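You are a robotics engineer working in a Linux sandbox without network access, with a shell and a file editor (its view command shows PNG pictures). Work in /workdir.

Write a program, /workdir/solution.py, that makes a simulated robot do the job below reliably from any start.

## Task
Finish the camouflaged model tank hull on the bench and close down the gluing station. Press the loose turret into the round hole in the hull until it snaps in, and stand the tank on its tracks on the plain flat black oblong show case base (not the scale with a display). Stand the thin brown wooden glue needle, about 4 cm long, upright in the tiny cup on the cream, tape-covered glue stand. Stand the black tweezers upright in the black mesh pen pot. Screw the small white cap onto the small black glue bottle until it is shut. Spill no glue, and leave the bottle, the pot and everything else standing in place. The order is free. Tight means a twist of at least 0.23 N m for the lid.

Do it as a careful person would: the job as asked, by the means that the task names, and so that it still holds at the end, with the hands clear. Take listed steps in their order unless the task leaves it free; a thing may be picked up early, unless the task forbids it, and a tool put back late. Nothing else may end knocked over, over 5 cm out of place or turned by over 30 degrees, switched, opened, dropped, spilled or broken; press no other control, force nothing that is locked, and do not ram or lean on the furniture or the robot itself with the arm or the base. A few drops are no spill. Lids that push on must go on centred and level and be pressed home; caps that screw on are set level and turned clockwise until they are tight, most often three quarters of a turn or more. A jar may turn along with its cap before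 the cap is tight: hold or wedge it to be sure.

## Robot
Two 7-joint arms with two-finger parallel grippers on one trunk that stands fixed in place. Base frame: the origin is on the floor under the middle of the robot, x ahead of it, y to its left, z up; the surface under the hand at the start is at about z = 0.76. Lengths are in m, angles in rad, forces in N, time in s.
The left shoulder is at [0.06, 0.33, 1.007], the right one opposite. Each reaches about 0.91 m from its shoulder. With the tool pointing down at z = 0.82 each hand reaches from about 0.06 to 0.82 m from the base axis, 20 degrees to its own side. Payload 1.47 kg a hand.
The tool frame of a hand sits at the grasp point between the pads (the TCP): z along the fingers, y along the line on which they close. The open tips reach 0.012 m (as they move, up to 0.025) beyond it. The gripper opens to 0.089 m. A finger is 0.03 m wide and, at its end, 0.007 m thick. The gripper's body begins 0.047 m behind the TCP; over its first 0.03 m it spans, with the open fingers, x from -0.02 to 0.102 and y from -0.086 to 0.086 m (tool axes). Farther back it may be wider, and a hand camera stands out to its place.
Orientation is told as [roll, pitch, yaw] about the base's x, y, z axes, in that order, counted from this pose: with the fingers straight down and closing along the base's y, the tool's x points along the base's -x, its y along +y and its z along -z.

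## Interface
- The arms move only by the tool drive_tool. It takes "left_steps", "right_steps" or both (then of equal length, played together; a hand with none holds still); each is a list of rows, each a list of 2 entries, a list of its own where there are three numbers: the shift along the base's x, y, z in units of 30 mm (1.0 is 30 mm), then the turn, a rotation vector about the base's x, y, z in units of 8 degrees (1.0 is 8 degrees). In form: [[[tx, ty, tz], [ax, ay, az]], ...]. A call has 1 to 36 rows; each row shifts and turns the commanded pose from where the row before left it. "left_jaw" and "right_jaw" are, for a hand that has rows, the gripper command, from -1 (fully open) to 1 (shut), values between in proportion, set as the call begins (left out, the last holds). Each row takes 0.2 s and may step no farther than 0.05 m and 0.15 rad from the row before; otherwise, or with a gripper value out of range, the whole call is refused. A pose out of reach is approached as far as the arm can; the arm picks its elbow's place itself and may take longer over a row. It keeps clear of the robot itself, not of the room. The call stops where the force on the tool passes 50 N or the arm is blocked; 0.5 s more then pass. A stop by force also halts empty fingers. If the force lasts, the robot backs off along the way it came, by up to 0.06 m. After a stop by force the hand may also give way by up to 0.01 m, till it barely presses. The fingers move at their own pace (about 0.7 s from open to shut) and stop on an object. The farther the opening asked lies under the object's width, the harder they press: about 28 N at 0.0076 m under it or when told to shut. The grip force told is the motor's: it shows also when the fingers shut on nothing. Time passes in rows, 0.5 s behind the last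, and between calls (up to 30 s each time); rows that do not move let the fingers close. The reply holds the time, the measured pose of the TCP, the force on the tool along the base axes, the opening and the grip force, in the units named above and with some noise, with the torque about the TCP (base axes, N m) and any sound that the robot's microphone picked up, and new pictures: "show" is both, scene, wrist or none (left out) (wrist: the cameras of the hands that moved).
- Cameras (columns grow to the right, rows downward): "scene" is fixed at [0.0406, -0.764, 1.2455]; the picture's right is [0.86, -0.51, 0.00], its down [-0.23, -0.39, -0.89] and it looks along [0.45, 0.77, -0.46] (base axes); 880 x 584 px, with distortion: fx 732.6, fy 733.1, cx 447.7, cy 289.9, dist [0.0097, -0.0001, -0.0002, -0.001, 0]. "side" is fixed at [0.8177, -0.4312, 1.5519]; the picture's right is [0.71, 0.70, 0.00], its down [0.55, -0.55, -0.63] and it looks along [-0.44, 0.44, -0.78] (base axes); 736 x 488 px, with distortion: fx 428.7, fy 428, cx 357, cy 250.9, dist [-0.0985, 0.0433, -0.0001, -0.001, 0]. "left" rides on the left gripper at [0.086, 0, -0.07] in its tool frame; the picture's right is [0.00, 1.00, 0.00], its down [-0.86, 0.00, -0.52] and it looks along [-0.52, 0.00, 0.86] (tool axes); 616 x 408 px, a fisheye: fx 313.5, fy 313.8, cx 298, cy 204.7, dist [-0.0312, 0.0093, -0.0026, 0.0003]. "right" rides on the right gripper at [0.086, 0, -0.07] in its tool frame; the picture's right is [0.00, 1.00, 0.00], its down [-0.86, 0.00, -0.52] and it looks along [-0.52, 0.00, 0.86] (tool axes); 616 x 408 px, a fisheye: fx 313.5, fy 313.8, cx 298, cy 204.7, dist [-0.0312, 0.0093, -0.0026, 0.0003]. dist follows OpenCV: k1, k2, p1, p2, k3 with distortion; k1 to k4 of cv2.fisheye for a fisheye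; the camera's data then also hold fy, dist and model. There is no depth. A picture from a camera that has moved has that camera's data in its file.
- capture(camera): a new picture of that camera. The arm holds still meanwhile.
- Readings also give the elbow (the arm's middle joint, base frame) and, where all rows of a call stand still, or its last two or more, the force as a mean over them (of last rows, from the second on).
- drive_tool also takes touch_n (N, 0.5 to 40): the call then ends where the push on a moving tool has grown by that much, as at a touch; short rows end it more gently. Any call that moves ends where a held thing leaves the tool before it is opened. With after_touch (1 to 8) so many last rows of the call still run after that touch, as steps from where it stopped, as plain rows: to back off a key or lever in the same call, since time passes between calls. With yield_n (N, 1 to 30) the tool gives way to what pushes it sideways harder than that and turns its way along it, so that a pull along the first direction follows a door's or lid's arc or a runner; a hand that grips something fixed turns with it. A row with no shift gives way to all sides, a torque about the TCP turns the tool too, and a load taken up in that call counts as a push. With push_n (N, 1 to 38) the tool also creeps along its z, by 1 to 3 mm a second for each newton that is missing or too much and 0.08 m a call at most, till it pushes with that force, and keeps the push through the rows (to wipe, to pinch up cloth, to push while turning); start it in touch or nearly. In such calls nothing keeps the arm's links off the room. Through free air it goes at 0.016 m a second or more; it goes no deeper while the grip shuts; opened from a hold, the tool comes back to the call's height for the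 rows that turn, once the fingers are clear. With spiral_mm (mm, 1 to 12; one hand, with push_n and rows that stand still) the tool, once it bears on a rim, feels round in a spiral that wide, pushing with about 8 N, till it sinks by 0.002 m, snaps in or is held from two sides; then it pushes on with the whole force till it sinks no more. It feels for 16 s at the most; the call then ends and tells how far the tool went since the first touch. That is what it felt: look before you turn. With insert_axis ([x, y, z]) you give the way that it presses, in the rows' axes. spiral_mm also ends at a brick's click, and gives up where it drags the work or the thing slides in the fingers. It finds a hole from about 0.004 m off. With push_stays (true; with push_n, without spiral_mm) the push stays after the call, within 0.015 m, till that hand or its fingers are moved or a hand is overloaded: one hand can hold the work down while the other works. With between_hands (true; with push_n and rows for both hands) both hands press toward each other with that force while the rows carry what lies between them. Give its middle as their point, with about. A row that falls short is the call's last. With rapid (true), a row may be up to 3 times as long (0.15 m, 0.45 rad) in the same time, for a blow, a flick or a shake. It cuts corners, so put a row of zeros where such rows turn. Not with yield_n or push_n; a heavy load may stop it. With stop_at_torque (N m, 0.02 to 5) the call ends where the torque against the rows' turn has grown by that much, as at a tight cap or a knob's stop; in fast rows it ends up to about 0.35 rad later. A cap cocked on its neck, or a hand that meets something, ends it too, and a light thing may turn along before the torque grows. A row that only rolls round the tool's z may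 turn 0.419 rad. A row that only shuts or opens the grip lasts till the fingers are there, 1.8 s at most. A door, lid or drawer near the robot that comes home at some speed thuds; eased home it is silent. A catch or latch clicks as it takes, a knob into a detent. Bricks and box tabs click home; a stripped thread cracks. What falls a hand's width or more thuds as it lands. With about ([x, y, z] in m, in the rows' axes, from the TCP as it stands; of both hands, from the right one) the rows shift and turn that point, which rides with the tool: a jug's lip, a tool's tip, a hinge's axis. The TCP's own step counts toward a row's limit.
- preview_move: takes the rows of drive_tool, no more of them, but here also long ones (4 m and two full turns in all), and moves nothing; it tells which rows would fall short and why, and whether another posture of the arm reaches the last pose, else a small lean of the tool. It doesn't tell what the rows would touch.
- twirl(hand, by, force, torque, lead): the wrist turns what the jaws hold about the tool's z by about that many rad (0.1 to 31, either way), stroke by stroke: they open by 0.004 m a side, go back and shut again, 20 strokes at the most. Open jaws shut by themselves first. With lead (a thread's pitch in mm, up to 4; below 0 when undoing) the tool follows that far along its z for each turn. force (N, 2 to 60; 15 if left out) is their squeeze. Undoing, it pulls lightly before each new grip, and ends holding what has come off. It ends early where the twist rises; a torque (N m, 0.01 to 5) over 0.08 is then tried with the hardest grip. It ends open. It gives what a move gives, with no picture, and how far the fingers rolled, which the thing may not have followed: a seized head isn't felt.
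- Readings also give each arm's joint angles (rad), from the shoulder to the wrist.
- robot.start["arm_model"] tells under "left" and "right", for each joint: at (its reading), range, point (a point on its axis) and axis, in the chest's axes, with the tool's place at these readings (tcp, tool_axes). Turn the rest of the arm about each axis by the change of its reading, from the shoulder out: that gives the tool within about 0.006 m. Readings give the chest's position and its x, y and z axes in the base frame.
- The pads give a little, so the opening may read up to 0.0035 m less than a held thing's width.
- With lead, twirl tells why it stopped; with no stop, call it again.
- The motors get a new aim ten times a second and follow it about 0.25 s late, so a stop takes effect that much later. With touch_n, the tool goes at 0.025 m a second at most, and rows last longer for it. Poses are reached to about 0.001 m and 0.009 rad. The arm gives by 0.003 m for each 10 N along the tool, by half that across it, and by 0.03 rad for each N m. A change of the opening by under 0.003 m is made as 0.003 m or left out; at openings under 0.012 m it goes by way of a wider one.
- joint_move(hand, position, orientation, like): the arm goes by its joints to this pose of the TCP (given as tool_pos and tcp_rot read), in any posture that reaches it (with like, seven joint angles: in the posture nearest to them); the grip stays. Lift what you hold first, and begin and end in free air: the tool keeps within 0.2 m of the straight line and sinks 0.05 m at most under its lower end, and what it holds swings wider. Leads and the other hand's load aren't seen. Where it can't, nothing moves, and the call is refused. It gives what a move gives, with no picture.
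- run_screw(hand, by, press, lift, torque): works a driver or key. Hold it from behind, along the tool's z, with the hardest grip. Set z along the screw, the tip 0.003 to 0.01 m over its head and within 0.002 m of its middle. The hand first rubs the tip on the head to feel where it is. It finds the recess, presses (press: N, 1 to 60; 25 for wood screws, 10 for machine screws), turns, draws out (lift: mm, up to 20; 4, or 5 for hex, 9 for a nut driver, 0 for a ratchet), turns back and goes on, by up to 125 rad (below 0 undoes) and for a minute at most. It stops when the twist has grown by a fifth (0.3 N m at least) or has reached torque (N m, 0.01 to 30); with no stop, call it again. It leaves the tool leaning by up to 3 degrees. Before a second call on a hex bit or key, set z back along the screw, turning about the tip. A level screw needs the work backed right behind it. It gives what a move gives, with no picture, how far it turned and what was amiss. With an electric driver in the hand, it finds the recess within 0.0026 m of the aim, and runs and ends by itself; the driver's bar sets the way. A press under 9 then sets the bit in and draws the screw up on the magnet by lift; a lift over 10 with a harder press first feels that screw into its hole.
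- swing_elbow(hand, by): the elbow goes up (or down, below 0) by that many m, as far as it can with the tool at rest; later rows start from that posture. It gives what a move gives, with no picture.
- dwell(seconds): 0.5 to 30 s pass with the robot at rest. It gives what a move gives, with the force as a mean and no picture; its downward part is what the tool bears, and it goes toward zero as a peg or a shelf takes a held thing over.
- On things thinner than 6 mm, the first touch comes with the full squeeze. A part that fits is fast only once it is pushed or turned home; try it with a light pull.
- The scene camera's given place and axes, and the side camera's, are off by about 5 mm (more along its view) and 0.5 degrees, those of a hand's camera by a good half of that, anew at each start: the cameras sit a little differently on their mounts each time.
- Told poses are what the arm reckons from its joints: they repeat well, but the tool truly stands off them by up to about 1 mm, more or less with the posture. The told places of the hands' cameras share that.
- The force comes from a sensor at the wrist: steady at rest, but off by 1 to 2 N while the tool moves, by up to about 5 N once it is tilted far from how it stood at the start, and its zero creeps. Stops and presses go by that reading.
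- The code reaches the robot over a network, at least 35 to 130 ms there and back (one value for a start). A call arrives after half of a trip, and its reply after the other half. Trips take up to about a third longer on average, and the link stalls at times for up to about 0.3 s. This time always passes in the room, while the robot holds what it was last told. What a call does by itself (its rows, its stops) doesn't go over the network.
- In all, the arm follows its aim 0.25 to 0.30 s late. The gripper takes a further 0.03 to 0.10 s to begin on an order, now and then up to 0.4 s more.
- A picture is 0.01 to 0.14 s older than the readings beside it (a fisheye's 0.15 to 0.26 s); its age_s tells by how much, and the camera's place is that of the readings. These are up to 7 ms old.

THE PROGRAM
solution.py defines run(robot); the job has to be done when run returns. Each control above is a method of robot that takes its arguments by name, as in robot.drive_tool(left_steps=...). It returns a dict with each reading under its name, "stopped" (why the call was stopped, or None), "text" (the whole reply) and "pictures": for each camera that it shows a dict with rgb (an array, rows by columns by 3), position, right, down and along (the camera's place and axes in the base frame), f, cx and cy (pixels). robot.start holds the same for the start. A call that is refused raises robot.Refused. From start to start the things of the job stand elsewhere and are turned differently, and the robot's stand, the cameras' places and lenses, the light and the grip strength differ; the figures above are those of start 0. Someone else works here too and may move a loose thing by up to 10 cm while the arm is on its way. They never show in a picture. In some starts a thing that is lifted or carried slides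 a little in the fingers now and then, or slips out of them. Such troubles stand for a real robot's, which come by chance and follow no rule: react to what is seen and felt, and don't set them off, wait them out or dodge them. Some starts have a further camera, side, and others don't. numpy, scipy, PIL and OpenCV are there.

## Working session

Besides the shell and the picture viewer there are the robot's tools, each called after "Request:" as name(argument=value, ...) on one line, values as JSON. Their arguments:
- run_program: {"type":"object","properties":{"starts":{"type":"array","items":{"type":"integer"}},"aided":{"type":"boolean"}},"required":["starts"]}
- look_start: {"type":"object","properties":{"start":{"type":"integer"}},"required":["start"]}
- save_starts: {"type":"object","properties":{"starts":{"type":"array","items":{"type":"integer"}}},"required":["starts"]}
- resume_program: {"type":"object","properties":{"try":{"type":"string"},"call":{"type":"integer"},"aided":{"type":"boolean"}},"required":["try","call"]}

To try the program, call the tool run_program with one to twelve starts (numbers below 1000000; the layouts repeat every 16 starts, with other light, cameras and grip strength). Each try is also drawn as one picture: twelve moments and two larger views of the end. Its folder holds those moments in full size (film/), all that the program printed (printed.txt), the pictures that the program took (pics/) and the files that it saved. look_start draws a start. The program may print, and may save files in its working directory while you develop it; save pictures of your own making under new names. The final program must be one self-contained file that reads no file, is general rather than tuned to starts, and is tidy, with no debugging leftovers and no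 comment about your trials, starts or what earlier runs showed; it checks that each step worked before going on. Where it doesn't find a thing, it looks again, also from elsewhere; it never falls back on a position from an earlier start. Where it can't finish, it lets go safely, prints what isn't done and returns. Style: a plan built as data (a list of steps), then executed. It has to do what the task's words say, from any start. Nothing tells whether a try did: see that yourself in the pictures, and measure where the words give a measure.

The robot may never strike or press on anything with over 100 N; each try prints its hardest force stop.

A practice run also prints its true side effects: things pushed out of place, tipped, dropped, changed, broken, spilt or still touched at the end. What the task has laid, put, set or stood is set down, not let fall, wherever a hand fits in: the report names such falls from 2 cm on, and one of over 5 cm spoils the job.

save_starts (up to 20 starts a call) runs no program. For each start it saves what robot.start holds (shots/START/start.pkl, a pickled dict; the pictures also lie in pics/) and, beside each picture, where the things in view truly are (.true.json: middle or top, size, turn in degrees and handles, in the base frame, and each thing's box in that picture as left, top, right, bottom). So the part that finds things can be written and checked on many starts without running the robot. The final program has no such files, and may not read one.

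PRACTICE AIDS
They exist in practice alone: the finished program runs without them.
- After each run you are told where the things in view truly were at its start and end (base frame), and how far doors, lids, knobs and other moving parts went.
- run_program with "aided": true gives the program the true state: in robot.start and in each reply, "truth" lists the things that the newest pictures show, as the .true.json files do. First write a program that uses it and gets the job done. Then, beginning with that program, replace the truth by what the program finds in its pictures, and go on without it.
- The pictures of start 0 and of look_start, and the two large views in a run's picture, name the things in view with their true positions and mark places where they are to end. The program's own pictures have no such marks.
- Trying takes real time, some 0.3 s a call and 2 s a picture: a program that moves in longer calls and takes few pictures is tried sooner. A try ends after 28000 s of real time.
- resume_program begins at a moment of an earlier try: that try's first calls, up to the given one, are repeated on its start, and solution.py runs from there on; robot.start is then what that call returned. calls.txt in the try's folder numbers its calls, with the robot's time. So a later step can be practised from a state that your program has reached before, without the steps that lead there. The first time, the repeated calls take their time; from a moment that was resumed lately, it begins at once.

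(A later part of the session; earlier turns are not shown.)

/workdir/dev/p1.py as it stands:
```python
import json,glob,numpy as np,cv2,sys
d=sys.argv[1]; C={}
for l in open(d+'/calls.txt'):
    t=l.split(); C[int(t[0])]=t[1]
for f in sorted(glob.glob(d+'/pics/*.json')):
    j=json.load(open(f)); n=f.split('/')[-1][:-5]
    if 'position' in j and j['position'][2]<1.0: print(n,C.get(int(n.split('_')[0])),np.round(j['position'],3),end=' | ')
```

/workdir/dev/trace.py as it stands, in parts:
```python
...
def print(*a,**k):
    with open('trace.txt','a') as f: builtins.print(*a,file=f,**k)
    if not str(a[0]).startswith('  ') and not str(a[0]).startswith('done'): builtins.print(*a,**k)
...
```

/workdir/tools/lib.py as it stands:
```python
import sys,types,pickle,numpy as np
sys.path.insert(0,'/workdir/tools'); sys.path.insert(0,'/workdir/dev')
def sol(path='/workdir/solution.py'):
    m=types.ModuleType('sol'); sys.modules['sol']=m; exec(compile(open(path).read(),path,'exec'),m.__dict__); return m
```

```bash
cd /workdir; head -c 29000 src/f_job.py
```

```text
# ------------------------------------------------------------------------- taking and carrying

CAP_WIDTH, TURRET_WIDTH, HULL_WIDTH = 0.0172, 0.035, 0.05
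PEG_PLAY, PEG_LENGTH = 0.0012, 0.0048       # of the turret in its hole
TIGHT = 0.29                                # N m; the cap needs 0.23
TIP = 0.0252                                # from the TCP to the ends of the nearly shut fingers


@dataclass
class Grip:
    """How a thing is taken.  The lowest corner of the fingertips goes to the point (along, up) of the thing."""
    along: float
    up: float
    slants: list                            # (heading from the thing's direction, tilt, cost)
    gap: float
    width: float                            # the opening when it is held
    bite: float = None                      # if the fingers feel for the bench: how far they press on after that
    pitch: float = 0.0                      # by how much the thing is tipped toward the heading before it is put down
    throw: float = 0.0                      # and how far it falls on that way when it is let go
    slack: float = 0.0                      # by how much along may be changed, either way
    groping: float = math.inf


def spare(along, width, bite, headings=(0, math.pi), up=0.0, slack=0.0):
    """A grip that feels its way down, whatever lies under the thing or beside it."""
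    slants = [(heading, tilt * DEG, 4) for heading in headings for tilt in (25, -25, 38, -38)]
    return Grip(along, up, slants, width + 0.008, width, bite, slack=slack, groping=5)


def tipping(along, width, headings, pitch=90 * DEG, throw=0.0):
    """A grip from the side, by which the thing can be tipped over; that is worth a long way round."""
    slants = [(heading, 66 * DEG, -15) for heading in headings]
    return Grip(along, 0.002, slants, width + 0.012, width, pitch=pitch, throw=throw)


UPRIGHT = [(0, 0, 0), (math.pi, 0, 0)]
BY_THE_TAIL = [(0, tilt * DEG, 0) for tilt in (50, 38, 25, 12, 0)] + [(math.pi, -tilt * DEG, 0) for tilt in (25, 12, 0)]
FROM_BEHIND = [(0, 63 * DEG, 0), (0, 57 * DEG, 2.5), (0, 49 * DEG, 5)]
BY_THE_TURRET = Grip(0, DECK + 0.0005, UPRIGHT, 0.046, TURRET_WIDTH)
BY_THE_HULL = Grip(0, 0.003, UPRIGHT + [(heading, tilt * DEG, 3) for heading in (0, math.pi) for tilt in (25, -25)],
                   0.078, HULL_WIDTH, -0.005, groping=1)

# For each form, the grip by which the thing is taken for its job.
GRIPS = {
    "cap": [Grip(0, 0.004, [(heading, 0, 0) for heading in circle(12)], 0.033, CAP_WIDTH)],
    "turret": [Grip(0, 0.005, UPRIGHT, 0.042, TURRET_WIDTH)],
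    "tank": [BY_THE_TURRET],
    "fallen tank": [BY_THE_HULL],           # it may lie askew, and the fingers would prise its turret off
    "tweezers": [Grip(-0.056, 0, BY_THE_TAIL, 0.02, 0.0028, -0.0005)],
    "flat tweezers": [Grip(-0.056, 0, BY_THE_TAIL, 0.02, 0.0082, 0.001)],
    "needle": [Grip(0.0008, 0, FROM_BEHIND, 0.0125, 0.0035, 0.003, slack=0.0033)],
}

# And those by which it is laid out afresh if that won't do.
TURRET_SPARES = [spare(-0.004, TURRET_WIDTH, -0.004, up=-0.004), spare(0.055, 0.003, -0.002, up=-0.004)]
SPARE_GRIPS = {
    "cap": [spare(0, CAP_WIDTH, -0.003, circle(12))],
    "lying cap": [tipping(-0.005, CAP_WIDTH, [0]), spare(0, CAP_WIDTH, -0.002)],
    "upturned cap": [tipping(0, CAP_WIDTH, circle(12)), spare(0, CAP_WIDTH, -0.003, circle(12))],
    "turret": TURRET_SPARES,
    "turret on the hull": TURRET_SPARES,
    "upturned turret": [tipping(-0.002, TURRET_WIDTH, [math.pi], 108 * DEG), *TURRET_SPARES],
    "tank": [BY_THE_HULL],
    "fallen tank": [BY_THE_HULL],
    "upturned tank": [tipping(0.016, HULL_WIDTH, [math.pi], 114 * DEG, 0.055), BY_THE_HULL],
    "tweezers": [spare(along, 0.0028, -0.0005) for along in (-0.035, -0.01, 0.015)],
    "flat tweezers": [spare(along, 0.0082, 0.001) for along in (-0.035, -0.015, 0.005)],
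    "needle": [spare(0, 0.0035, 0.002, slack=0.0033)],
}


class Hold:
    """A thing in a hand, which took it by the grip at the pose."""

    def __init__(self, name, thing, grip, pose):
        across = tool_axes(pose)[:, 1]
        self.thing = replace(thing, place=thing.place + across * (across @ (pose[:3] - thing.point(grip.along))))
        self.name, self.grip, self.pose = name, grip, pose
        self.balls = np.c_[self.in_tool(self.thing.spread(BALLS[name][:, :3])), BALLS[name][:, 3]]

    def in_tool(self, points):
        return (points - self.pose[:3]) @ tool_axes(self.pose)

    def standing(self, point, angle):
        """The pose in which the thing's foot is at the point, turned to the angle."""
        return Thing(point, angle).like(self.thing, self.pose)

    def on_end(self, along, up, point, heading, lean=0.0):
        """The pose in which the thing stands on its point (along, up), its top leaning back from the heading."""
        side = np.sign(math.cos(self.pose[3] - self.thing.angle))
        tilt = self.pose[4] - side * math.pi / 2 + lean
        return pose_for(point, heading, tilt, self.in_tool(self.thing.point(along, up)))

    def laid(self, point, angle):
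        """The pose in which the thing, turned to the angle and tipped by the grip's pitch, comes down at the point."""
        heading = self.standing(point, angle)[3]
        short = point - compass(heading) * self.grip.throw
        pose = pose_for(short, heading, self.pose[4] - self.grip.pitch, self.in_tool(self.thing.place))
        balls = carried(self.balls, pose[:3], tool_axes(pose))
        return moved(pose, UP * (point[2] - min(balls[:, 2] - balls[:, 3])))

    def left_at(self, pose):
        """The thing as it will lie on the bench if it is let go at the pose."""
        foot = pose[:3] + tool_axes(pose) @ self.in_tool(self.thing.place) + compass(pose[3]) * self.grip.throw
        angle = pose[3] if self.grip.pitch else pose[3] + self.thing.angle - self.pose[3]
        return Thing(level(foot, BENCH), angle, self.thing.form)


def pinching(point, heading, tilt):
    """The pose that brings the lowest corner of the fingertips to the point."""
    return pose_for(point, heading, tilt, (-0.0148 * np.sign(tilt), 0, TIP))


def grip_ways(grips, thing, hands):
    ways = []
    for grip in grips.get(thing.form, []):
        for turned, tilt, cost in grip.slants:
            pose = pinching(thing.point(grip.along, grip.up), thing.angle + turned, tilt)
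            poses = [overhead(thing.place, pose[3]), moved(pose, UP * 0.035), pose]
            ways += [Way(hand, poses, grip.gap, cost, grip, grip.groping) for hand in hands]
    return ways


def clear_of_chips(view, thing, way):
    """The way, shifted within its grip's slack to where the view shows the fewest specks under the fingertips."""
    shifts = np.linspace(-1, 1, 15) * way.grip.slack
    spots = thing.spot + (way.grip.along + shifts) * np.exp(1j * thing.angle)
    under = strip(*np.mgrid[-2.5:3:0.5, 3.5:14:0.5].reshape(2, -1), 0.5)
    specks = np.nansum(np.maximum(view.sample(STREAK, under, spots, np.array([thing.angle]), BENCH) - 0.04, 0), 1)
    shift = shifts[(specks + 20 * abs(shifts)).argmin()] * compass(thing.angle)
    return replace(way, poses=[moved(pose, shift) for pose in way.poses])


def take(bench, name, way):
    """From the way's first pose, go down to the thing, which may lie on top of something, and shut the fingers."""
    hand, grip, (_, above, pose) = way.hand, way.grip, way.poses
    bench.forms[name] = FORMS.get(name, [name])
    hand.set_gap(way.gap)
    hand.go(above)
    hand.touch(pose if grip.bite is None else moved(pose, -UP * 0.004), 2.5)
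    higher = max(hand.place[2] - pose[2] - 0.0015, 0)
    if higher > 0.027:
        raise Setback(f"the hand met something on its way down to the {name}")
    if grip.bite:
        hand.line(moved(hand.pose, -UP * grip.bite))
    hand.set_gap(0)
    if abs(hand.gap - grip.width) >= min(grip.width / 2, 0.009):
        raise Setback(f"the fingers shut to {hand.gap:.4f} m, which is not the {name}")
    thing = bench.things.pop(name)
    hand.hold = Hold(name, replace(thing, place=thing.point(0, higher)), grip, hand.pose)


def fetch(bench, name, grips, placings, target=None):
    """Take the thing by a grip that suits one of the placings, and return the hand.

    That hand first looks at their target with the heading of the placing, so that its camera's errors cancel.
    """
    def sequel(route):
        hand, pose, grip = route.way.hand, route.way.poses[-1], route.way.grip
        hold, room = Hold(name, bench.things[name], grip, pose), bench.room(name)
        ways = feasible(bench.room(name, target), cleared(room, placings(hand, hold), grip.width, hold.balls))
        routes = hand.direct_routes(room, ways, pose, route.trail[-1], grip.width, hold.balls)
        return min(routes or hand.joint_routes(room, ways), key=lambda other: other.cost, default=None)

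    def sequel_cost(route):
        best = sequel(route)
        return best.cost + 15 * best.by_joints if best else math.inf

    hands = bench.hands
    if target:
        routes = bench.plan(grip_ways(grips, bench.things[name], hands), name, then=sequel_cost)
        hands = [bench.inspect(target, sequel(routes[0]).way)]
    way = bench.approach(name, lambda thing: grip_ways(grips, thing, hands), then=sequel_cost)
    take(bench, name, clear_of_chips(bench.close_view, bench.things[name], way))
    return way.hand


def handy_places(bench, name):
    """Bare places near the thing at which it would be easy to take, with what speaks against each."""
    thing, room, bare = bench.things[name], bench.room(name), bareness(bench.views)
    grips = {thing.form: (GRIPS.get(thing.form) or SPARE_GRIPS[thing.form])[:1]}
    points = np.mgrid[0.2:0.7:0.01, -0.5:0.5:0.01, :1].reshape(3, -1).T + UP * BENCH
    free = np.minimum(bare(points), room.clearance(np.pad(points, ((0, 0), (0, 1)))[:, None]))
    costs = 10 * norm(points - thing.place) + penalty(free, 0.025, 0.06)
    places = []
    for _ in range(6):
        point, cost = points[costs.argmin()], costs.min()
        costs[norm(points - point) < 0.06] = np.inf
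        for there in (Thing(point, thing.angle + turned, thing.form) for turned in circle(8)):
            cramped = penalty(min(bare(there.spread(BALLS[name][:, :3])) - BALLS[name][:, 3]), 0.002, 0.02)
            routes = [route for hand in bench.hands if np.isfinite(cost + cramped)
                      for route in hand.joint_routes(room, feasible(room, grip_ways(grips, there, [hand])))]
            if routes:
                places.append((cost + cramped + min(route.cost for route in routes), there))
    return sorted(places, key=lambda place: place[0])[:16]


def lay_out(bench, name):
    """Move a thing that is hard to take as it lies to a handy place, tipping it over if it has to be."""
    def placings(hand, hold):
        poses = [(hold.laid(there.place, there.angle), cost) for cost, there in places
                 if hold.grip.pitch or not there.close_to(hold.thing)]
        return [Way(hand, [moved(pose, UP * 0.03), pose], hold.grip.gap, cost) for pose, cost in poses]

    places = handy_places(bench, name)
    hand = fetch(bench, name, SPARE_GRIPS, placings)
    way = bench.reach(placings(hand, hand.hold))
    if not hand.touch(moved(way.poses[1], -UP * 0.015), 2):
        raise Setback(f"there was nothing under the {name}")
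    bench.things[name] = hand.hold.left_at(hand.pose)
    release(hand, way.gap)


def carry(bench, name, target, placings):
    """Take the thing to the first pose of one of the placings at the target, and return that way."""
    def at_target(hand, hold):
        return placings(hand, hold, bench.things[target])

    bench.where(target)
    for _ in range(3):
        bench.park(bench.inspect(name))
        thing, untaken = bench.things[name], bench.untaken.pop(name, None)
        if thing.form in GRIPS and not (untaken and thing.close_to(untaken)):
            break
        lay_out(bench, name)
    try:
        hand = fetch(bench, name, GRIPS, at_target, target)
    except Setback:
        bench.untaken[name] = bench.things[name]
        raise
    bench.forms[target] = FORMS.get(target, [target])
    return bench.reach(at_target(hand, hand.hold), target)


def release(hand, gap):
    hand.hold = None
    hand.set_gap(gap)
    hand.go(moved(hand.pose, UP * 0.05))
    hand.set_gap(WIDE_OPEN)


def peck(hand, pose, play, depth):
    """Feel for a hole whose rim the load would meet at the pose: first on the rim, then where it is likeliest to be.

    The pecks are light and the load is lifted between them, so that what has the hole isn't dragged.
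    """
    def sinks(spot, rim):
        if not hand.touch(moved(pose, spot - UP * (depth + 0.008)), step=0.001):
            raise Setback(f"there was nothing under the {hand.hold.name}")
        return hand.place[2] < max(rim - 0.7 * depth, pose[2] - depth)

    spots = np.mgrid[-4:4.1:0.25, -4:4.1:0.25, :1].reshape(3, -1).T * play
    chance, near = np.exp(-norm(spots) / play), norm(spots[:, None] - spots) < play
    aside, heights = tool_axes(pose)[:, 1] * 5 * play, []
    hand.go(raised(moved(pose, aside), hand.place[2]))
    if sinks(aside, pose[2]):
        return
    for _ in range(40):
        heights.append(hand.place[2])
        chance[norm((pose[:3] + spots - hand.place)[:, :2]) < play] *= 0.2
        rim, spot = np.median(heights), spots[(near @ chance).argmax()]
        above = moved(pose, spot + UP * (rim + 0.003 - pose[2]))
        hand.line(raised(hand.pose, above[2]), above)
        unloaded = hand.read("wrist_force")[2]
        hand.line(moved(above, -UP * 0.005), step=0.0025)
        if hand.read("wrist_force")[2] < unloaded + 1 and sinks(spot, rim):
            return
    raise Setback(f"the {hand.hold.name} would not go in")


# ------------------------------------------------------------------------------------- the steps

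def set_cap(bench):
    """Set the cap on the bottle's neck and turn it onto the thread."""
    stroke = 195 * DEG

    def placings(hand, hold, bottle):
        poses = [hold.standing(bottle.point(0, BOTTLE_TOP), angle) for angle in circle(12)]
        return [Way(hand, [moved(pose, UP * 0.02), pose, pose - [0, 0, 0.01, stroke, 0]], hold.grip.width)
                for pose in poses]

    way = carry(bench, "cap", "bottle", placings)
    hand = way.hand
    peck(hand, way.poses[1], 0.001, 0.01)
    hand.press([[0, 0, 0, 0, 0, -stroke / 24]] * 24, 18)
    release(hand, 0.033)
    return Thing(level(hand.place, BENCH))


def twist(hand, axis):
    """The clockwise moment on the hand about the upright line through the point."""
    return -hand.read("moment")[2] - np.cross(hand.place - axis, hand.read("wrist_force"))[2]


def wrench(hand, first, axis, stroke):
    """Turn the cap in strokes from the first pose; tells whether the hand on the bottle came to feel it tight."""
    for _ in range(12):
        hand.go(first)
        slack = twist(hand.other, axis)
        hand.set_gap(0)
        if abs(hand.gap - CAP_WIDTH) > 0.002:
            return False
        for _ in range(6):
            hand.drive([[0, 0, 0, 0, 0, -stroke / 24]] * 4, about=(axis - hand.place).tolist())
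            if twist(hand.other, axis) - slack > TIGHT:
                return True
        hand.set_gap(0.028)
    return False


def tighten_cap(bench):
    """One hand holds the bottle low down while the other turns the cap, stroke by stroke, till it is tight."""
    name, stroke = "capped bottle", 0.7

    def nip(bottle, up, heading, tilt):
        return pinching(bottle.point(0, up) + compass(heading) * 0.004 * np.sign(tilt), heading, tilt)

    def holdings(bottle):
        poses = [nip(bottle, 0.018, heading, tilt * DEG) for heading in circle(24) for tilt in (65, 58)]
        return [Way(hand, [overhead(bottle.place, pose[3], 0.22), moved(pose, UP * 0.07), pose], 0.04)
                for hand in bench.hands for pose in poses]

    def turnings(bottle, hands):
        ways = []
        for heading in circle(24):
            for tilt in np.array([-45, -35, -28, 42, 52, 62]) * DEG:
                first, last = (nip(bottle, 0.058, heading + side * stroke / 2, tilt) for side in (1, -1))
                back = moved(first, -tool_axes(first)[:, 2] * 0.05)
                ways += [Way(hand, [back, first, last], 0.028) for hand in hands]
        return ways

    def partner_cost(route):
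        costs, balls = partners[route.way.hand.other]
        holder = route.way.hand.balls(route.trail[-1], 0.027)
        return (costs + crowding(balls, holder).max(-1)).min() if len(costs) else math.inf

    partners = {}
    for hand in bench.hands:
        routes = hand.joint_routes(bench.room(), feasible(bench.room(name), turnings(bench.where(name), [hand])))
        partners[hand] = (np.array([route.cost for route in routes]),
                          np.array([hand.balls(route.trail[::4], 0.028) for route in routes]))
    way = bench.approach(name, holdings, then=partner_cost)
    holder, hand, bottle = way.hand, way.hand.other, bench.things[name]
    holder.set_gap(way.gap)
    holder.go(way.poses[1], moved(way.poses[2], UP * 0.025))
    if holder.touch(way.poses[2], 4) and holder.place[2] > way.poses[2][2] + 0.003:
        raise Setback("the hand met something on its way down to the bottle")
    holder.set_gap(0)
    if abs(holder.gap - 0.0265) > 0.003:
        raise Setback("the hand did not get hold of the bottle")
    hand.set_gap(0.028)
    back, first, _ = bench.reach(turnings(bottle, [hand]), name).poses
    tight = wrench(hand, first, bottle.point(0, 0.068), stroke)
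    hand.set_gap(0.028)
    hand.go(first, back)
    bench.park(hand)
    if not tight:
        raise Setback("the cap did not get tight")
    release(holder, 0.04)
    return bottle


def set_turret(bench):
    """Set the turret's peg into the hole, with the gun forward if the arm can."""
    def placings(hand, hold, hull):
        poses = [hold.standing(hull.point(0, DECK), hull.angle + turned) for turned in (0, math.pi)]
        return [Way(hand, [moved(pose, UP * 0.016), moved(pose, UP * 0.005)], hold.grip.width, cost)
                for pose, cost in zip(poses, (0, 3))]

    way = carry(bench, "turret", "hull", placings)
    peck(way.hand, moved(way.poses[1], -UP * 0.005), PEG_PLAY, PEG_LENGTH)
    release(way.hand, 0.046)
    return bench.things["hull"]


def press_home(hand, pose):
    """Press with the shut fingers on the turret, which they meet on their way down to the pose."""
    above = moved(pose, UP * 0.035)
    hand.go(above)
    hand.set_gap(0)
    if not hand.touch(pose):
        raise Setback("there was no turret under the fingers")
    hand.press(np.zeros((12, 6)), 34)
    hand.go(above)


def press_turret(bench):
    """Press on the turret, then lift it a little: if it has snapped in, the hull comes too."""
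    way = bench.approach("tank", lambda tank: grip_ways({tank.form: [BY_THE_TURRET]}, tank, bench.hands))
    hand, tank, pose = way.hand, bench.things["tank"], way.poses[-1]
    for _ in range(3):
        press_home(hand, pose)
        unloaded = hand.lift()
        take(bench, "tank", way)
        bench.things["tank"], bench.forms["tank"], seat = tank, ["tank"], hand.pose
        hand.go(moved(seat, UP * 0.01))
        if unloaded - hand.lift() > 0.65:
            hand.touch(moved(seat, -UP * 0.002))
            release(hand, 0.046)
            return tank
        peck(hand, moved(pose, UP * PEG_LENGTH), PEG_PLAY, PEG_LENGTH)
        release(hand, 0.046)
    raise Setback("the turret did not snap in")


def stand_tank(bench):
    """Set the tank down in the middle of the show case base; a fall may have loosened its turret."""
    def placings(hand, hold, case):
        poses = [hold.standing(case.point(0, CASE_TOP), case.angle + turned) for turned in (0, math.pi)]
        return [Way(hand, [moved(pose, UP * 0.016), pose], hold.grip.width) for pose in poses]

    way = carry(bench, "tank", "case", placings)
    hand, hold, case = way.hand, way.hand.hold, bench.things["case"]
    if not hand.touch(moved(way.poses[1], -UP * 0.015)):
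        raise Setback("the tank did not come to stand on the base")
    release(hand, hold.grip.gap)
    if hold.thing.form == "fallen tank":
        press_home(hand, pinching(case.point(0, CASE_TOP + DECK), hand.pose[3], 0))
    return case


def stand_tweezers(bench):
    """Lower the tweezers, tips first, to the floor of the pot, and let them lean on its rim."""
    def placings(hand, hold, pot):
        ways = []
        for heading in circle(12):
            for lean in (12 * DEG, -12 * DEG):
                toward = -compass(heading) * np.sign(lean)
                tips = pot.point(0, POT_TOP + 0.02), pot.point(0, POT_FLOOR) + 0.011 * toward
                ways.append(Way(hand, [hold.on_end(0.07, 0.0045, tip, heading, lean) for tip in tips], 0.02))
        return ways

    way = carry(bench, "tweezers", "pot", placings)
    hand, (above, pose) = way.hand, way.poses
    hand.go(pose + (above - pose) * 0.9, step=0.01)
    if not hand.touch(moved(pose, -UP * 0.01), 2) or hand.place[2] > pose[2] + 0.012:
        raise Setback("the tweezers did not come to the floor of the pot")
    release(hand, 0.02)
    return bench.things["pot"]


def stand_needle(bench):
    """Lower the needle, pin first, till it is just off the cup's floor, leaning a little toward the near rim."""
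    def placings(hand, hold, cup):
        ways = []
        for heading in circle(24):
            for lean in (9 * DEG, -9 * DEG):
                toward = -compass(heading) * np.sign(lean)
                tips = cup.point(0, CUP_DEPTH + 0.015), cup.point(0, CUP_DEPTH), cup.point(0, 0.002) + 0.001 * toward
                poses = [hold.on_end(0.0288, 0.001, tip, heading, lean) for tip in tips]
                ways.append(Way(hand, poses, 0.0135, 3 + 3 * toward[0]))
        return ways

    way = carry(bench, "needle", "cup", placings)
    way.hand.go(*way.poses[1:], step=0.008)
    release(way.hand, 0.0135)
    return bench.things["cup"]


@dataclass
class Step:
    """A step works on its target and returns where the result, which takes the target's place, has to show."""
    name: str
    do: callable
    target: str
    result: str
    needs: str = None                       # the step that has to be done first


PLAN = [
    Step("set the cap on the bottle", set_cap, "bottle", "capped bottle"),
    Step("screw the cap tight", tighten_cap, "capped bottle", "capped bottle", needs="set the cap on the bottle"),
    Step("stand the tweezers in the pen pot", stand_tweezers, "pot", "filled pot"),
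    Step("stand the needle in the glue cup", stand_needle, "cup", "filled cup"),
    Step("set the turret into the hull", set_turret, "hull", "tank"),
    Step("press the turret home", press_turret, "tank", "tank", needs="set the turret into the hull"),
    Step("stand the tank on the show case base", stand_tank, "case", "tank on its base", needs="press the turret home"),
]


def work(bench, step):
    """Do the step and check its result.

    A thing that slips on the way may still have come to where it belongs; only with the turret, that doesn't show.
    """
    try:
        expected = step.do(bench)
    except Slip as slip:
        if step.result == "tank":
            raise
        print(f"setback, {step.name}: {slip}")
        bench.stand_clear()
        expected = bench.things[step.target]
    bench.confirm(step.target, step.result, expected)


def attempt(bench, step, done):
    """Try the step once, note in done how things stand, and take the hands away; tells whether to try again at once."""
    bench.tried.clear()
    again = False
    try:
        work(bench, step)
        done.add(step.name)
        print(f"done: {step.name}")
    except Missing as missing:
        print(f"setback, {step.name}: {missing}")
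        for earlier in PLAN:
            if earlier.result in missing.args:
                done.discard(earlier.name)
                bench.things.pop(earlier.result, None)
    except Setback as setback:
        print(f"setback, {step.name}: {setback}")
        bench.mishaps += bench.tried
        again = True
    try:
        bench.stand_clear()
    except Setback as setback:
        print(f"setback on standing clear: {setback}")
    return again


def run(robot):
    bench, done = Bench(robot), set()
    try:
        bench.search("curing box", "bottle", "pot", "case", "hull", "cup", "turret", "cap", "tweezers", "needle")
    except Setback as setback:
        print(f"setback on looking round: {setback}")
    for step in PLAN * 3:
        if step.name not in done and (not step.needs or step.needs in done):
            for _ in range(3):
                if not attempt(bench, step, done):
                    break
    for step in PLAN:
        if step.name not in done:
            print(f"not done: {step.name}")
```

```bash
cd /workdir; cat src/d_things.py; sed -n 150,200p runs/070_start85/calls.txt | tr '\n' ';'; echo; python3 dev/p1.py runs/070_start85; echo; ls runs/070_start85/film
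```

```text
# ------------------------------------------------------------------------------------ the things

@dataclass
class Thing:
    """Where a thing is: the foot of its axis, the direction in which it points, and which of its looks it has."""
    place: np.ndarray
    angle: float = 0.0
    form: str = None

    spot = property(lambda self: complex(*self.place[:2]))

    def point(self, along, up=0.0):
        return self.place + along * compass(self.angle) + up * UP

    def spread(self, points):
        """Points given in the thing's own axes, in the base frame."""
        n = points.shape[-1]
        return points @ turn(2, self.angle)[:n, :n].T + self.place[:n]

    def close_to(self, other):
        return (self.form == other.form and norm(self.place - other.place) < 0.008
                and abs(wrap(self.angle - other.angle)) < 0.15)

    def like(self, other, pose):
        """The pose that stands to this thing as the given one does to the other."""
        swing = wrap(self.angle - other.angle)
        return np.r_[self.place + turn(2, swing) @ (pose[:3] - other.place), pose[3] + swing, pose[4]]


BOTTLE_TOP, CUP_DEPTH, POT_TOP, POT_FLOOR, DECK, CASE_TOP = 0.073, 0.019, 0.098, 0.004, 0.022, 0.012
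STAND = (disc(0.042), 0.006)                # about the cup that it bears

# Outlines and heights of the room that each thing takes up.
BLOCKS = {
    "cap": [(disc(0.009), 0.016)],
    "bottle": [(disc(0.014), BOTTLE_TOP)],
    "capped bottle": [(disc(0.014), 0.079)],
    "turret": [(oblong(0.046, 0.034, -0.026), 0.018), (oblong(0.08, 0.004, 0), 0.018)],
    "hull": [(oblong(0.104, 0.05, -0.0555), DECK)],
    "tank": [(oblong(0.111, 0.05), DECK), (oblong(0.052, 0.034), 0.034), (oblong(0.08, 0.004, 0), 0.034)],
    "case": [(oblong(0.16, 0.075), CASE_TOP)],
    "tank on its base": [(oblong(0.16, 0.075), CASE_TOP + 0.034)],
    "tweezers": [],
    "pot": [(disc(0.041), POT_TOP)],
    "filled pot": [(disc(0.052), 0.147)],
    "needle": [],
    "cup": [STAND, (disc(0.007), CUP_DEPTH)],
    "filled cup": [STAND, (disc(0.018), 0.037)],
    "curing box": [(oblong(0.19, 0.19, -0.15) + [0, 0.065], 0.111), (oblong(0.04, 0.09, 0.04) + [0, 0.065], 0.055)],
}

# Balls (x, y, z, radius; in the thing's own axes) round the things that are carried.
BALLS = {
    "cap": np.array([(0, 0, 0.009, 0.01)]),
    "turret": np.array([(x, 0, 0.011, 0.011) for x in (-0.014, 0, 0.012)]
                       + [(x, 0, 0.012, 0.005) for x in (0.04, 0.06, 0.075)]),
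    "tank": np.array([(x, y, 0.011, 0.012) for x in (-0.045, -0.015, 0.015, 0.042) for y in (-0.015, 0.015)]),
    "tweezers": np.array([(x, 0, 0.0045, 0.005) for x in np.linspace(-0.066, 0.066, 9)]),
    "needle": np.array([(x, 0, 0.002, 0.002) for x in (-0.004, 0.011, 0.027)]),
}
150 267.2 s drive_tool;151 267.7 s preview_move;152 272.3 s drive_tool;153 273.3 s drive_tool;154 281.2 s drive_tool;155 285.3 s drive_tool;156 286.4 s drive_tool;157 287.5 s drive_tool;158 288.9 s drive_tool;159 289.3 s preview_move;160 293.4 s drive_tool;161 294.5 s dwell;162 294.6 s capture;163 295.0 s preview_move;164 298.6 s drive_tool;165 299.2 s preview_move;166 302.5 s drive_tool;167 303.6 s dwell;168 303.7 s capture;169 304.2 s preview_move;170 307.4 s drive_tool;171 309.9 s preview_move;172 313.9 s drive_tool;173 315.0 s dwell;174 315.2 s capture;175 315.9 s preview_move;176 318.4 s drive_tool;177 319.5 s dwell;178 319.6 s capture;179 321.2 s drive_tool;180 322.6 s drive_tool;181 327.3 s drive_tool;182 328.2 s drive_tool;183 329.2 s drive_tool;184 332.1 s drive_tool;185 333.7 s joint_move;186 335.4 s joint_move;187 336.9 s drive_tool;188 338.0 s drive_tool;189 339.2 s drive_tool;190 339.4 s preview_move;191 343.5 s drive_tool;192 344.9 s drive_tool;193 345.6 s preview_move;194 349.2 s drive_tool;195 350.4 s dwell;196 350.5 s capture;197 350.8 s preview_move;198 354.4 s drive_tool;199 354.8 s preview_move;200 358.8 s drive_tool;
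063_right 112.2 [ 0.532 -0.167  0.966] | 071_right 129.4 [ 0.479 -0.093  0.93 ] | 075_right 139.7 [ 0.53  -0.169  0.995] | 105_right 192.5 [ 0.482 -0.094  0.988] | 115_left 207.0 [ 0.482 -0.095  0.979] | 155_left 285.3 [ 0.48  -0.096  0.988] | 162_right 294.6 [ 0.315 -0.241  0.93 ] | 169_right 304.2 [ 0.639 -0.188  0.975] | 173_right 315.0 [ 0.316 -0.244  0.93 ] | 199_left 354.8 [0.309 0.174 0.93 ] | 206_right 368.9 [0.387 0.008 0.948] | 210_right 373.3 [0.311 0.174 0.93 ] | 230_left 395.9 [0.385 0.009 0.965] | 237_left 405.6 [0.386 0.009 0.966] | 244_right 413.4 [0.384 0.009 0.966] | 301_left 481.4 [0.52  0.286 0.93 ] | 448_left 682.8 [0.657 0.316 0.934] | 457_left 696.3 [0.394 0.105 0.93 ] | 461_left 701.9 [0.66  0.316 0.934] | 484_left 736.8 [0.391 0.102 0.943] | 490_left 746.7 [0.391 0.101 0.929] | 514_left 783.4 [0.39  0.1   0.944] | 521_left 792.0 [0.389 0.1   0.929] | 530_right 800.5 [0.311 0.23  0.93 ] | 534_right 804.5 [0.394 0.1   0.93 ] | 550_left 825.4 [0.311 0.236 0.954] | 557_left 830.8 [0.312 0.234 0.956] | 565_left 846.5 [0.312 0.234 0.956] | 617_left 927.9 [0.392 0.106 0.93 ] | 624_right 936.2 [0.312 0.234 0.931] | 628_right 940.5 [0.394 0.106 0.93 ] | 652_right 966.6 [0.314 0.234 0.958] | 661_left 984.6 [0.518 0.286 0.929] | 716_right 1075.4 [ 0.463 -0.332  0.929] | 732_right 1098.5 [ 0.467 -0.334  0.935] | 752_right 1134.8 [ 0.466 -0.333  0.985] | 758_right None [ 0.467 -0.332  0.985] | 768_right None [ 0.467 -0.333  0.935] | 
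00_0s.png
01_34s.png
02_90s.png
03_134s.png
04_198s.png
05_273s.png
06_380s.png
07_520s.png
08_717s.png
09_839s.png
10_982s.png
11_1136s.png
```

View /workdir/runs/070_start85/film.png

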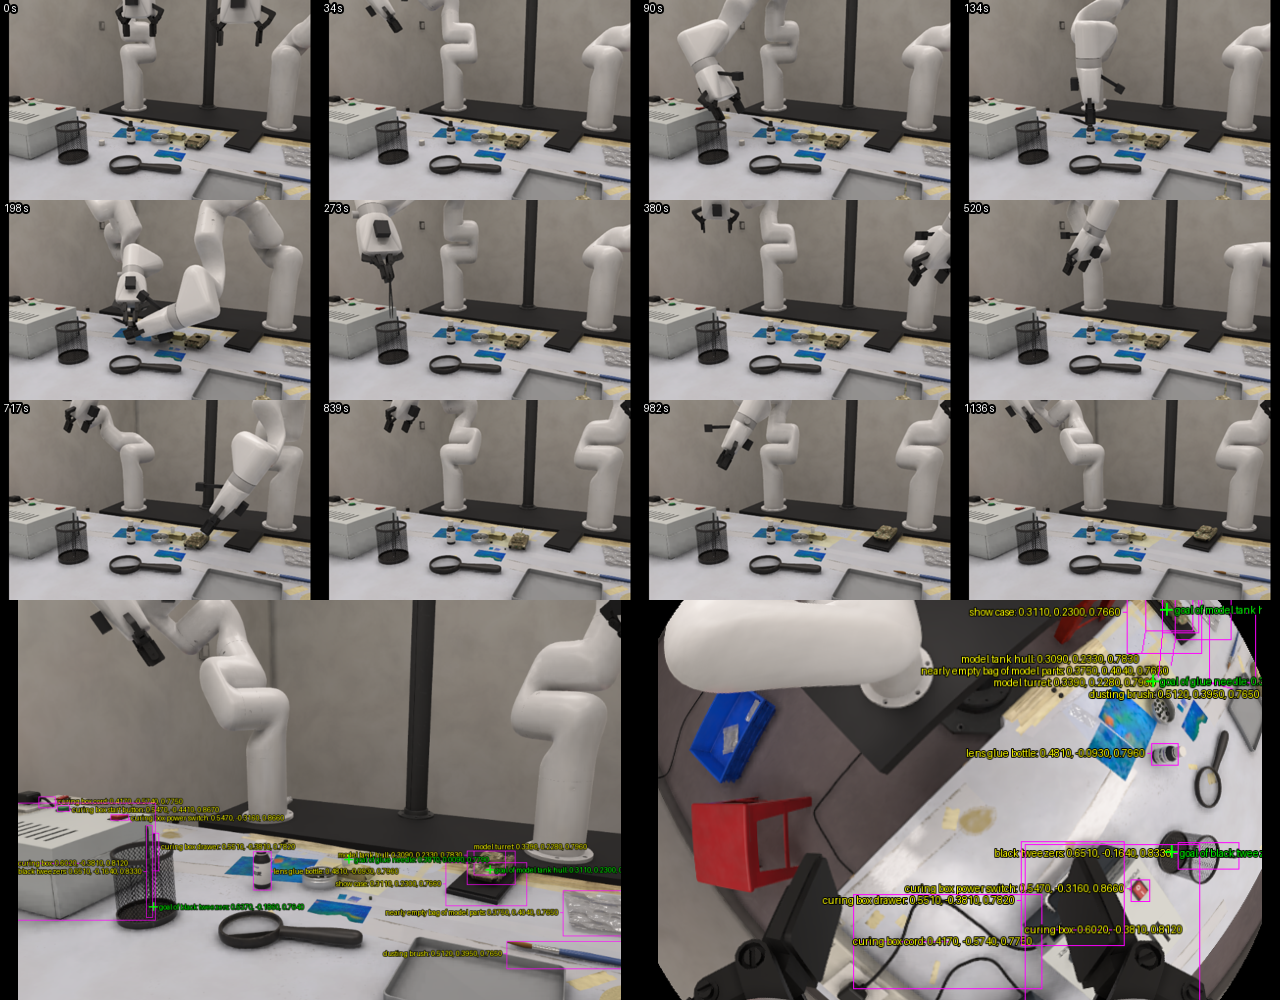

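```bash
cd /workdir; python3 - <<'E'
import glob,re
for d in sorted(glob.glob('runs/070_*')+glob.glob('runs/069_*')+glob.glob('runs/068_*')):
    try: L=[l.split() for l in open(d+'/calls.txt')]
    except Exception as e: print(d,e); continue
    s=''.join({'drive_tool':'d','joint_move':'J','preview_move':'p','dwell':'w','capture':'c'}.get(l[3],'?') for l in L if len(l)>3)
    hits=[(m.start(),L[m.start()][1],m.group()) for m in re.finditer(r'cd{4,8}J+',s)]
    n=int(d.split('start')[1])
    print(d,'layout',n%16,len(s),hits)
E
grep -c . runs/06[5-9]_*/printed.txt | head -60; grep -h "slipped\|not done" runs/06[0-9]_*/printed.txt runs/070_*/printed.txt | sed 's/^.*setback, //' | sort | uniq -c | sort -rn | head -20
```

```text
runs/068_start62 layout 14 452 [(88, '153.7', 'cddddddJJJ'), (192, '331.8', 'cddddddddJJJJJJ')]
runs/068_start63 layout 15 563 []
runs/068_start64 layout 0 395 [(91, '171.7', 'cddddddJJJ')]
runs/068_start65 layout 1 324 [(150, '253.7', 'cddddddJJJJJ')]
runs/068_start66 layout 2 315 [(92, '152.8', 'cddddddJJJ')]
runs/068_start67 layout 3 354 []
runs/068_start68 layout 4 310 []
runs/068_start69 layout 5 343 []
runs/068_start70 layout 6 1113 [(186, '316.0', 'cdddddJJJJJ')]
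runs/068_start71 layout 7 296 []
runs/068_start72 layout 8 313 [(149, '257.2', 'cddddddJJ')]
runs/068_start73 layout 9 302 []
runs/069_start52 layout 4 170 []
runs/069_start62 layout 14 1175 []
runs/069_start70 layout 6 135 []
runs/070_start74 layout 10 424 [(183, '314.3', 'cddddddJJ')]
runs/070_start75 layout 11 307 [(151, '268.5', 'cddddddJJ')]
runs/070_start76 layout 12 321 []
runs/070_start77 layout 13 318 [(95, '165.5', 'cddddddJJ'), (197, '337.5', 'cddddddJJ')]
runs/070_start78 layout 14 316 [(96, '175.6', 'cddddddJJJ'), (196, '353.8', 'cddddddJJJJJJ')]
runs/070_start79 layout 15 607 [(127, '244.1', 'cddddddJJ')]
runs/070_start80 layout 0 364 [(108, '181.4', 'cddddddJJJ')]
runs/070_start81 layout 1 319 [(145, '259.6', 'cddddddJJJJJ')]
runs/070_start82 layout 2 308 []
runs/070_start83 layout 3 297 []
runs/070_start84 layout 4 316 []
runs/070_start85 layout 5 753 [(177, '319.6', 'cddddddJJ'), (677, '1013.5', 'cddddddddJJJJJ'), (712, '1071.4', 'cdddddJJJJJ')]
runs/065_start0/printed.txt:20
runs/066_start53/printed.txt:10
runs/067_start50/printed.txt:5
runs/067_start51/printed.txt:4
runs/067_start52/printed.txt:6
runs/068_start62/printed.txt:2
runs/068_start63/printed.txt:3
runs/068_start64/printed.txt:2
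runs/068_start65/printed.txt:0
runs/068_start66/printed.txt:0
runs/068_start67/printed.txt:0
runs/068_start68/printed.txt:0
runs/068_start69/printed.txt:0
runs/068_start70/printed.txt:9
runs/068_start71/printed.txt:0
runs/068_start72/printed.txt:0
runs/068_start73/printed.txt:0
runs/069_start52/printed.txt:39
runs/069_start62/printed.txt:10
runs/069_start70/printed.txt:11
      9 stand the tank on the show case base: the tank slipped out of the fingers
      5 set the turret into the hull: the turret slipped out of the fingers
      3 stand the needle in the glue cup: the needle slipped out of the fingers
      3 not done: stand the tank on the show case base
      3 not done: set the turret into the hull
      3 not done: press the turret home
      2 setup the tank slipped out of the fingers
      1 stand the tweezers in the pen pot: the tweezers slipped out of the fingers
      1 press the turret home: the tank slipped out of the fingers
      1 not done: stand the needle in the glue cup
```

```bash
cd /workdir; cat tools/fake2.py; echo ------; cat tools/mka.sh; echo -----; cat tools/mkf.sh; ls tools dev | head -100; nproc
```

```text
"""kinematic dry run of the aided program"""
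import sys,os,time,pickle,glob,json,numpy as np
sys.path.insert(0,'/workdir/tools')
from lib import sol
from fake import Fake
def run(start):
    m=sol(); f=Fake(m.__dict__,start,verbose=False); T={t['name']+('' if 'centre' in t else '^'):t for t in f.start['truth']}
    cup=np.array(T['glue cup^']['top'])
    T.setdefault('lid',dict(name='lid',centre=list(cup+[0.149,-0.179,-0.011]),yaw=0,tilt=0,foot_top_z=[0.76,0.776]))
    T.setdefault('model turret',dict(name='model turret',centre=list(cup+[0.254,0.308,-0.006]),yaw=-89,tilt=0,foot_top_z=[0.764,0.782]))
    T.setdefault('curing box',dict(name='curing box',centre=list(cup+[0.219,-0.389,0.033]),yaw=-89,tilt=0))
    f.capture=lambda camera:{'pictures':{camera:{}},'truth':list(T.values())}
    d0=f.drive_tool; W={0.033:0.0172,0.042:0.035,0.046:0.035,0.02:0.002,0.0125:0.0035,0.0115:0.0035,0.04:0.0265,0.028:0.0172,0.0252:0.0172,0.078:0.05}
    def drive(**k):
        old=dict(f.gap); r=d0(**k)
        for h in('left','right'):
            if k.get(h+'_jaw')==1: f.gap[h]=r[h+'_finger_gap']=W.get(round(old[h],4),0)
        if "touch_n" in k and len(k.get("left_steps") or k["right_steps"])<36: r["stopped"]="touch"
        if 'push_n' in k: r['heard']='snap'
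        return r
    f.drive_tool=drive
    c=[0]
    def twist(h,a): c[0]+=1; return 0.3*(c[0]%3!=1)
    m.twist=twist; m.SHOOT=False
    m.Mount=lambda p:None; m.View=lambda p,q:type("V",(),{"sample":lambda s,c,pts,spots,*a:np.zeros((len(spots),len(pts)))})()
    m.found=lambda n,v,r,x:m.replace(m.true_ref(T,n[0]),form=n[0])
    m.located=lambda n,v,e:e
    m.bareness=lambda v:(lambda p:0*p[...,0]+0.06)
    def peck(hand,pose,play,depth,home=None): hand.go(pose); hand.touch(m.moved(pose,-m.UP*(depth+0.005)))
    m.peck=peck
    def lift(h): return -1.2 if h.hold else 0
    m.Hand.lift=lift
    os.makedirs('/tmp/fk',exist_ok=True); cwd=os.getcwd(); os.chdir('/tmp/fk'); t=time.process_time()
    try: m.run(f)
    finally: os.chdir(cwd)
    print('START',start,'cpu %.0f'%(time.process_time()-t),'calls',f.calls,'jmoves',len(f.log),'time %.0f'%f.t)
for s in sys.argv[1:]: run(int(s))
------
#!/bin/bash
cd /workdir; cat src/a_head.py src/b_arm.py src/c_hand.py src/d_things.py src/d2_eyes.py src/e_bench.py src/f_job.py dev/truth.py dev/trace.py $@ > solution.py; python -m py_compile solution.py
-----
#!/bin/bash
cd /workdir; cat src/a_head.py src/b_arm.py src/c_hand.py src/d_things.py src/d2_eyes.py src/e_bench.py src/f_job.py > solution.py; python -m py_compile solution.py
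dev:
aid.py
arm.py
base.py
baseline1.txt
cam.py
drops.py
e1.py
e10.py
e11.py
e12.py
e13.py
e14.py
e15.py
e16.py
e17.py
e18.py
e19.py
e2.py
e20.py
e21.py
e22.py
e23.py
e24.py
e25.py
e26.py
e27.py
e28.py
e29.py
e3.py
e4.py
e5.py
e6.py
e7.py
e8.py
e9.py
eyes_aided.py
kin.py
last_mka.txt
o1.py
o2.py
o3.py
o4.py
o5.py
old_c_hand.py
p.py
p1.py
r1.py
r53.py
r61.py
resume_base.py
solution_068.py
solution_070.py
src_054
src_061
src_068
src_070
trace.py
truth.py
why.py

tools:
at.py
ba.py
ba2.py
cands.py
chan.py
crops.py
cues.py
dbg.py
e25.sh
ed.py
evc.py
evf.py
evs.py
fake.py
fake2.py
fake3.py
fakeall.sh
fk0.py
grip.py
lib.py
mk.sh
mka.sh
mkf.sh
mont.py
moved.py
offb.py
pecks.py
pk.py
pv.py
show.py
stack.sh
summ.py
tankev.py
tankset.py
tr.sh
zoom.py
2
```

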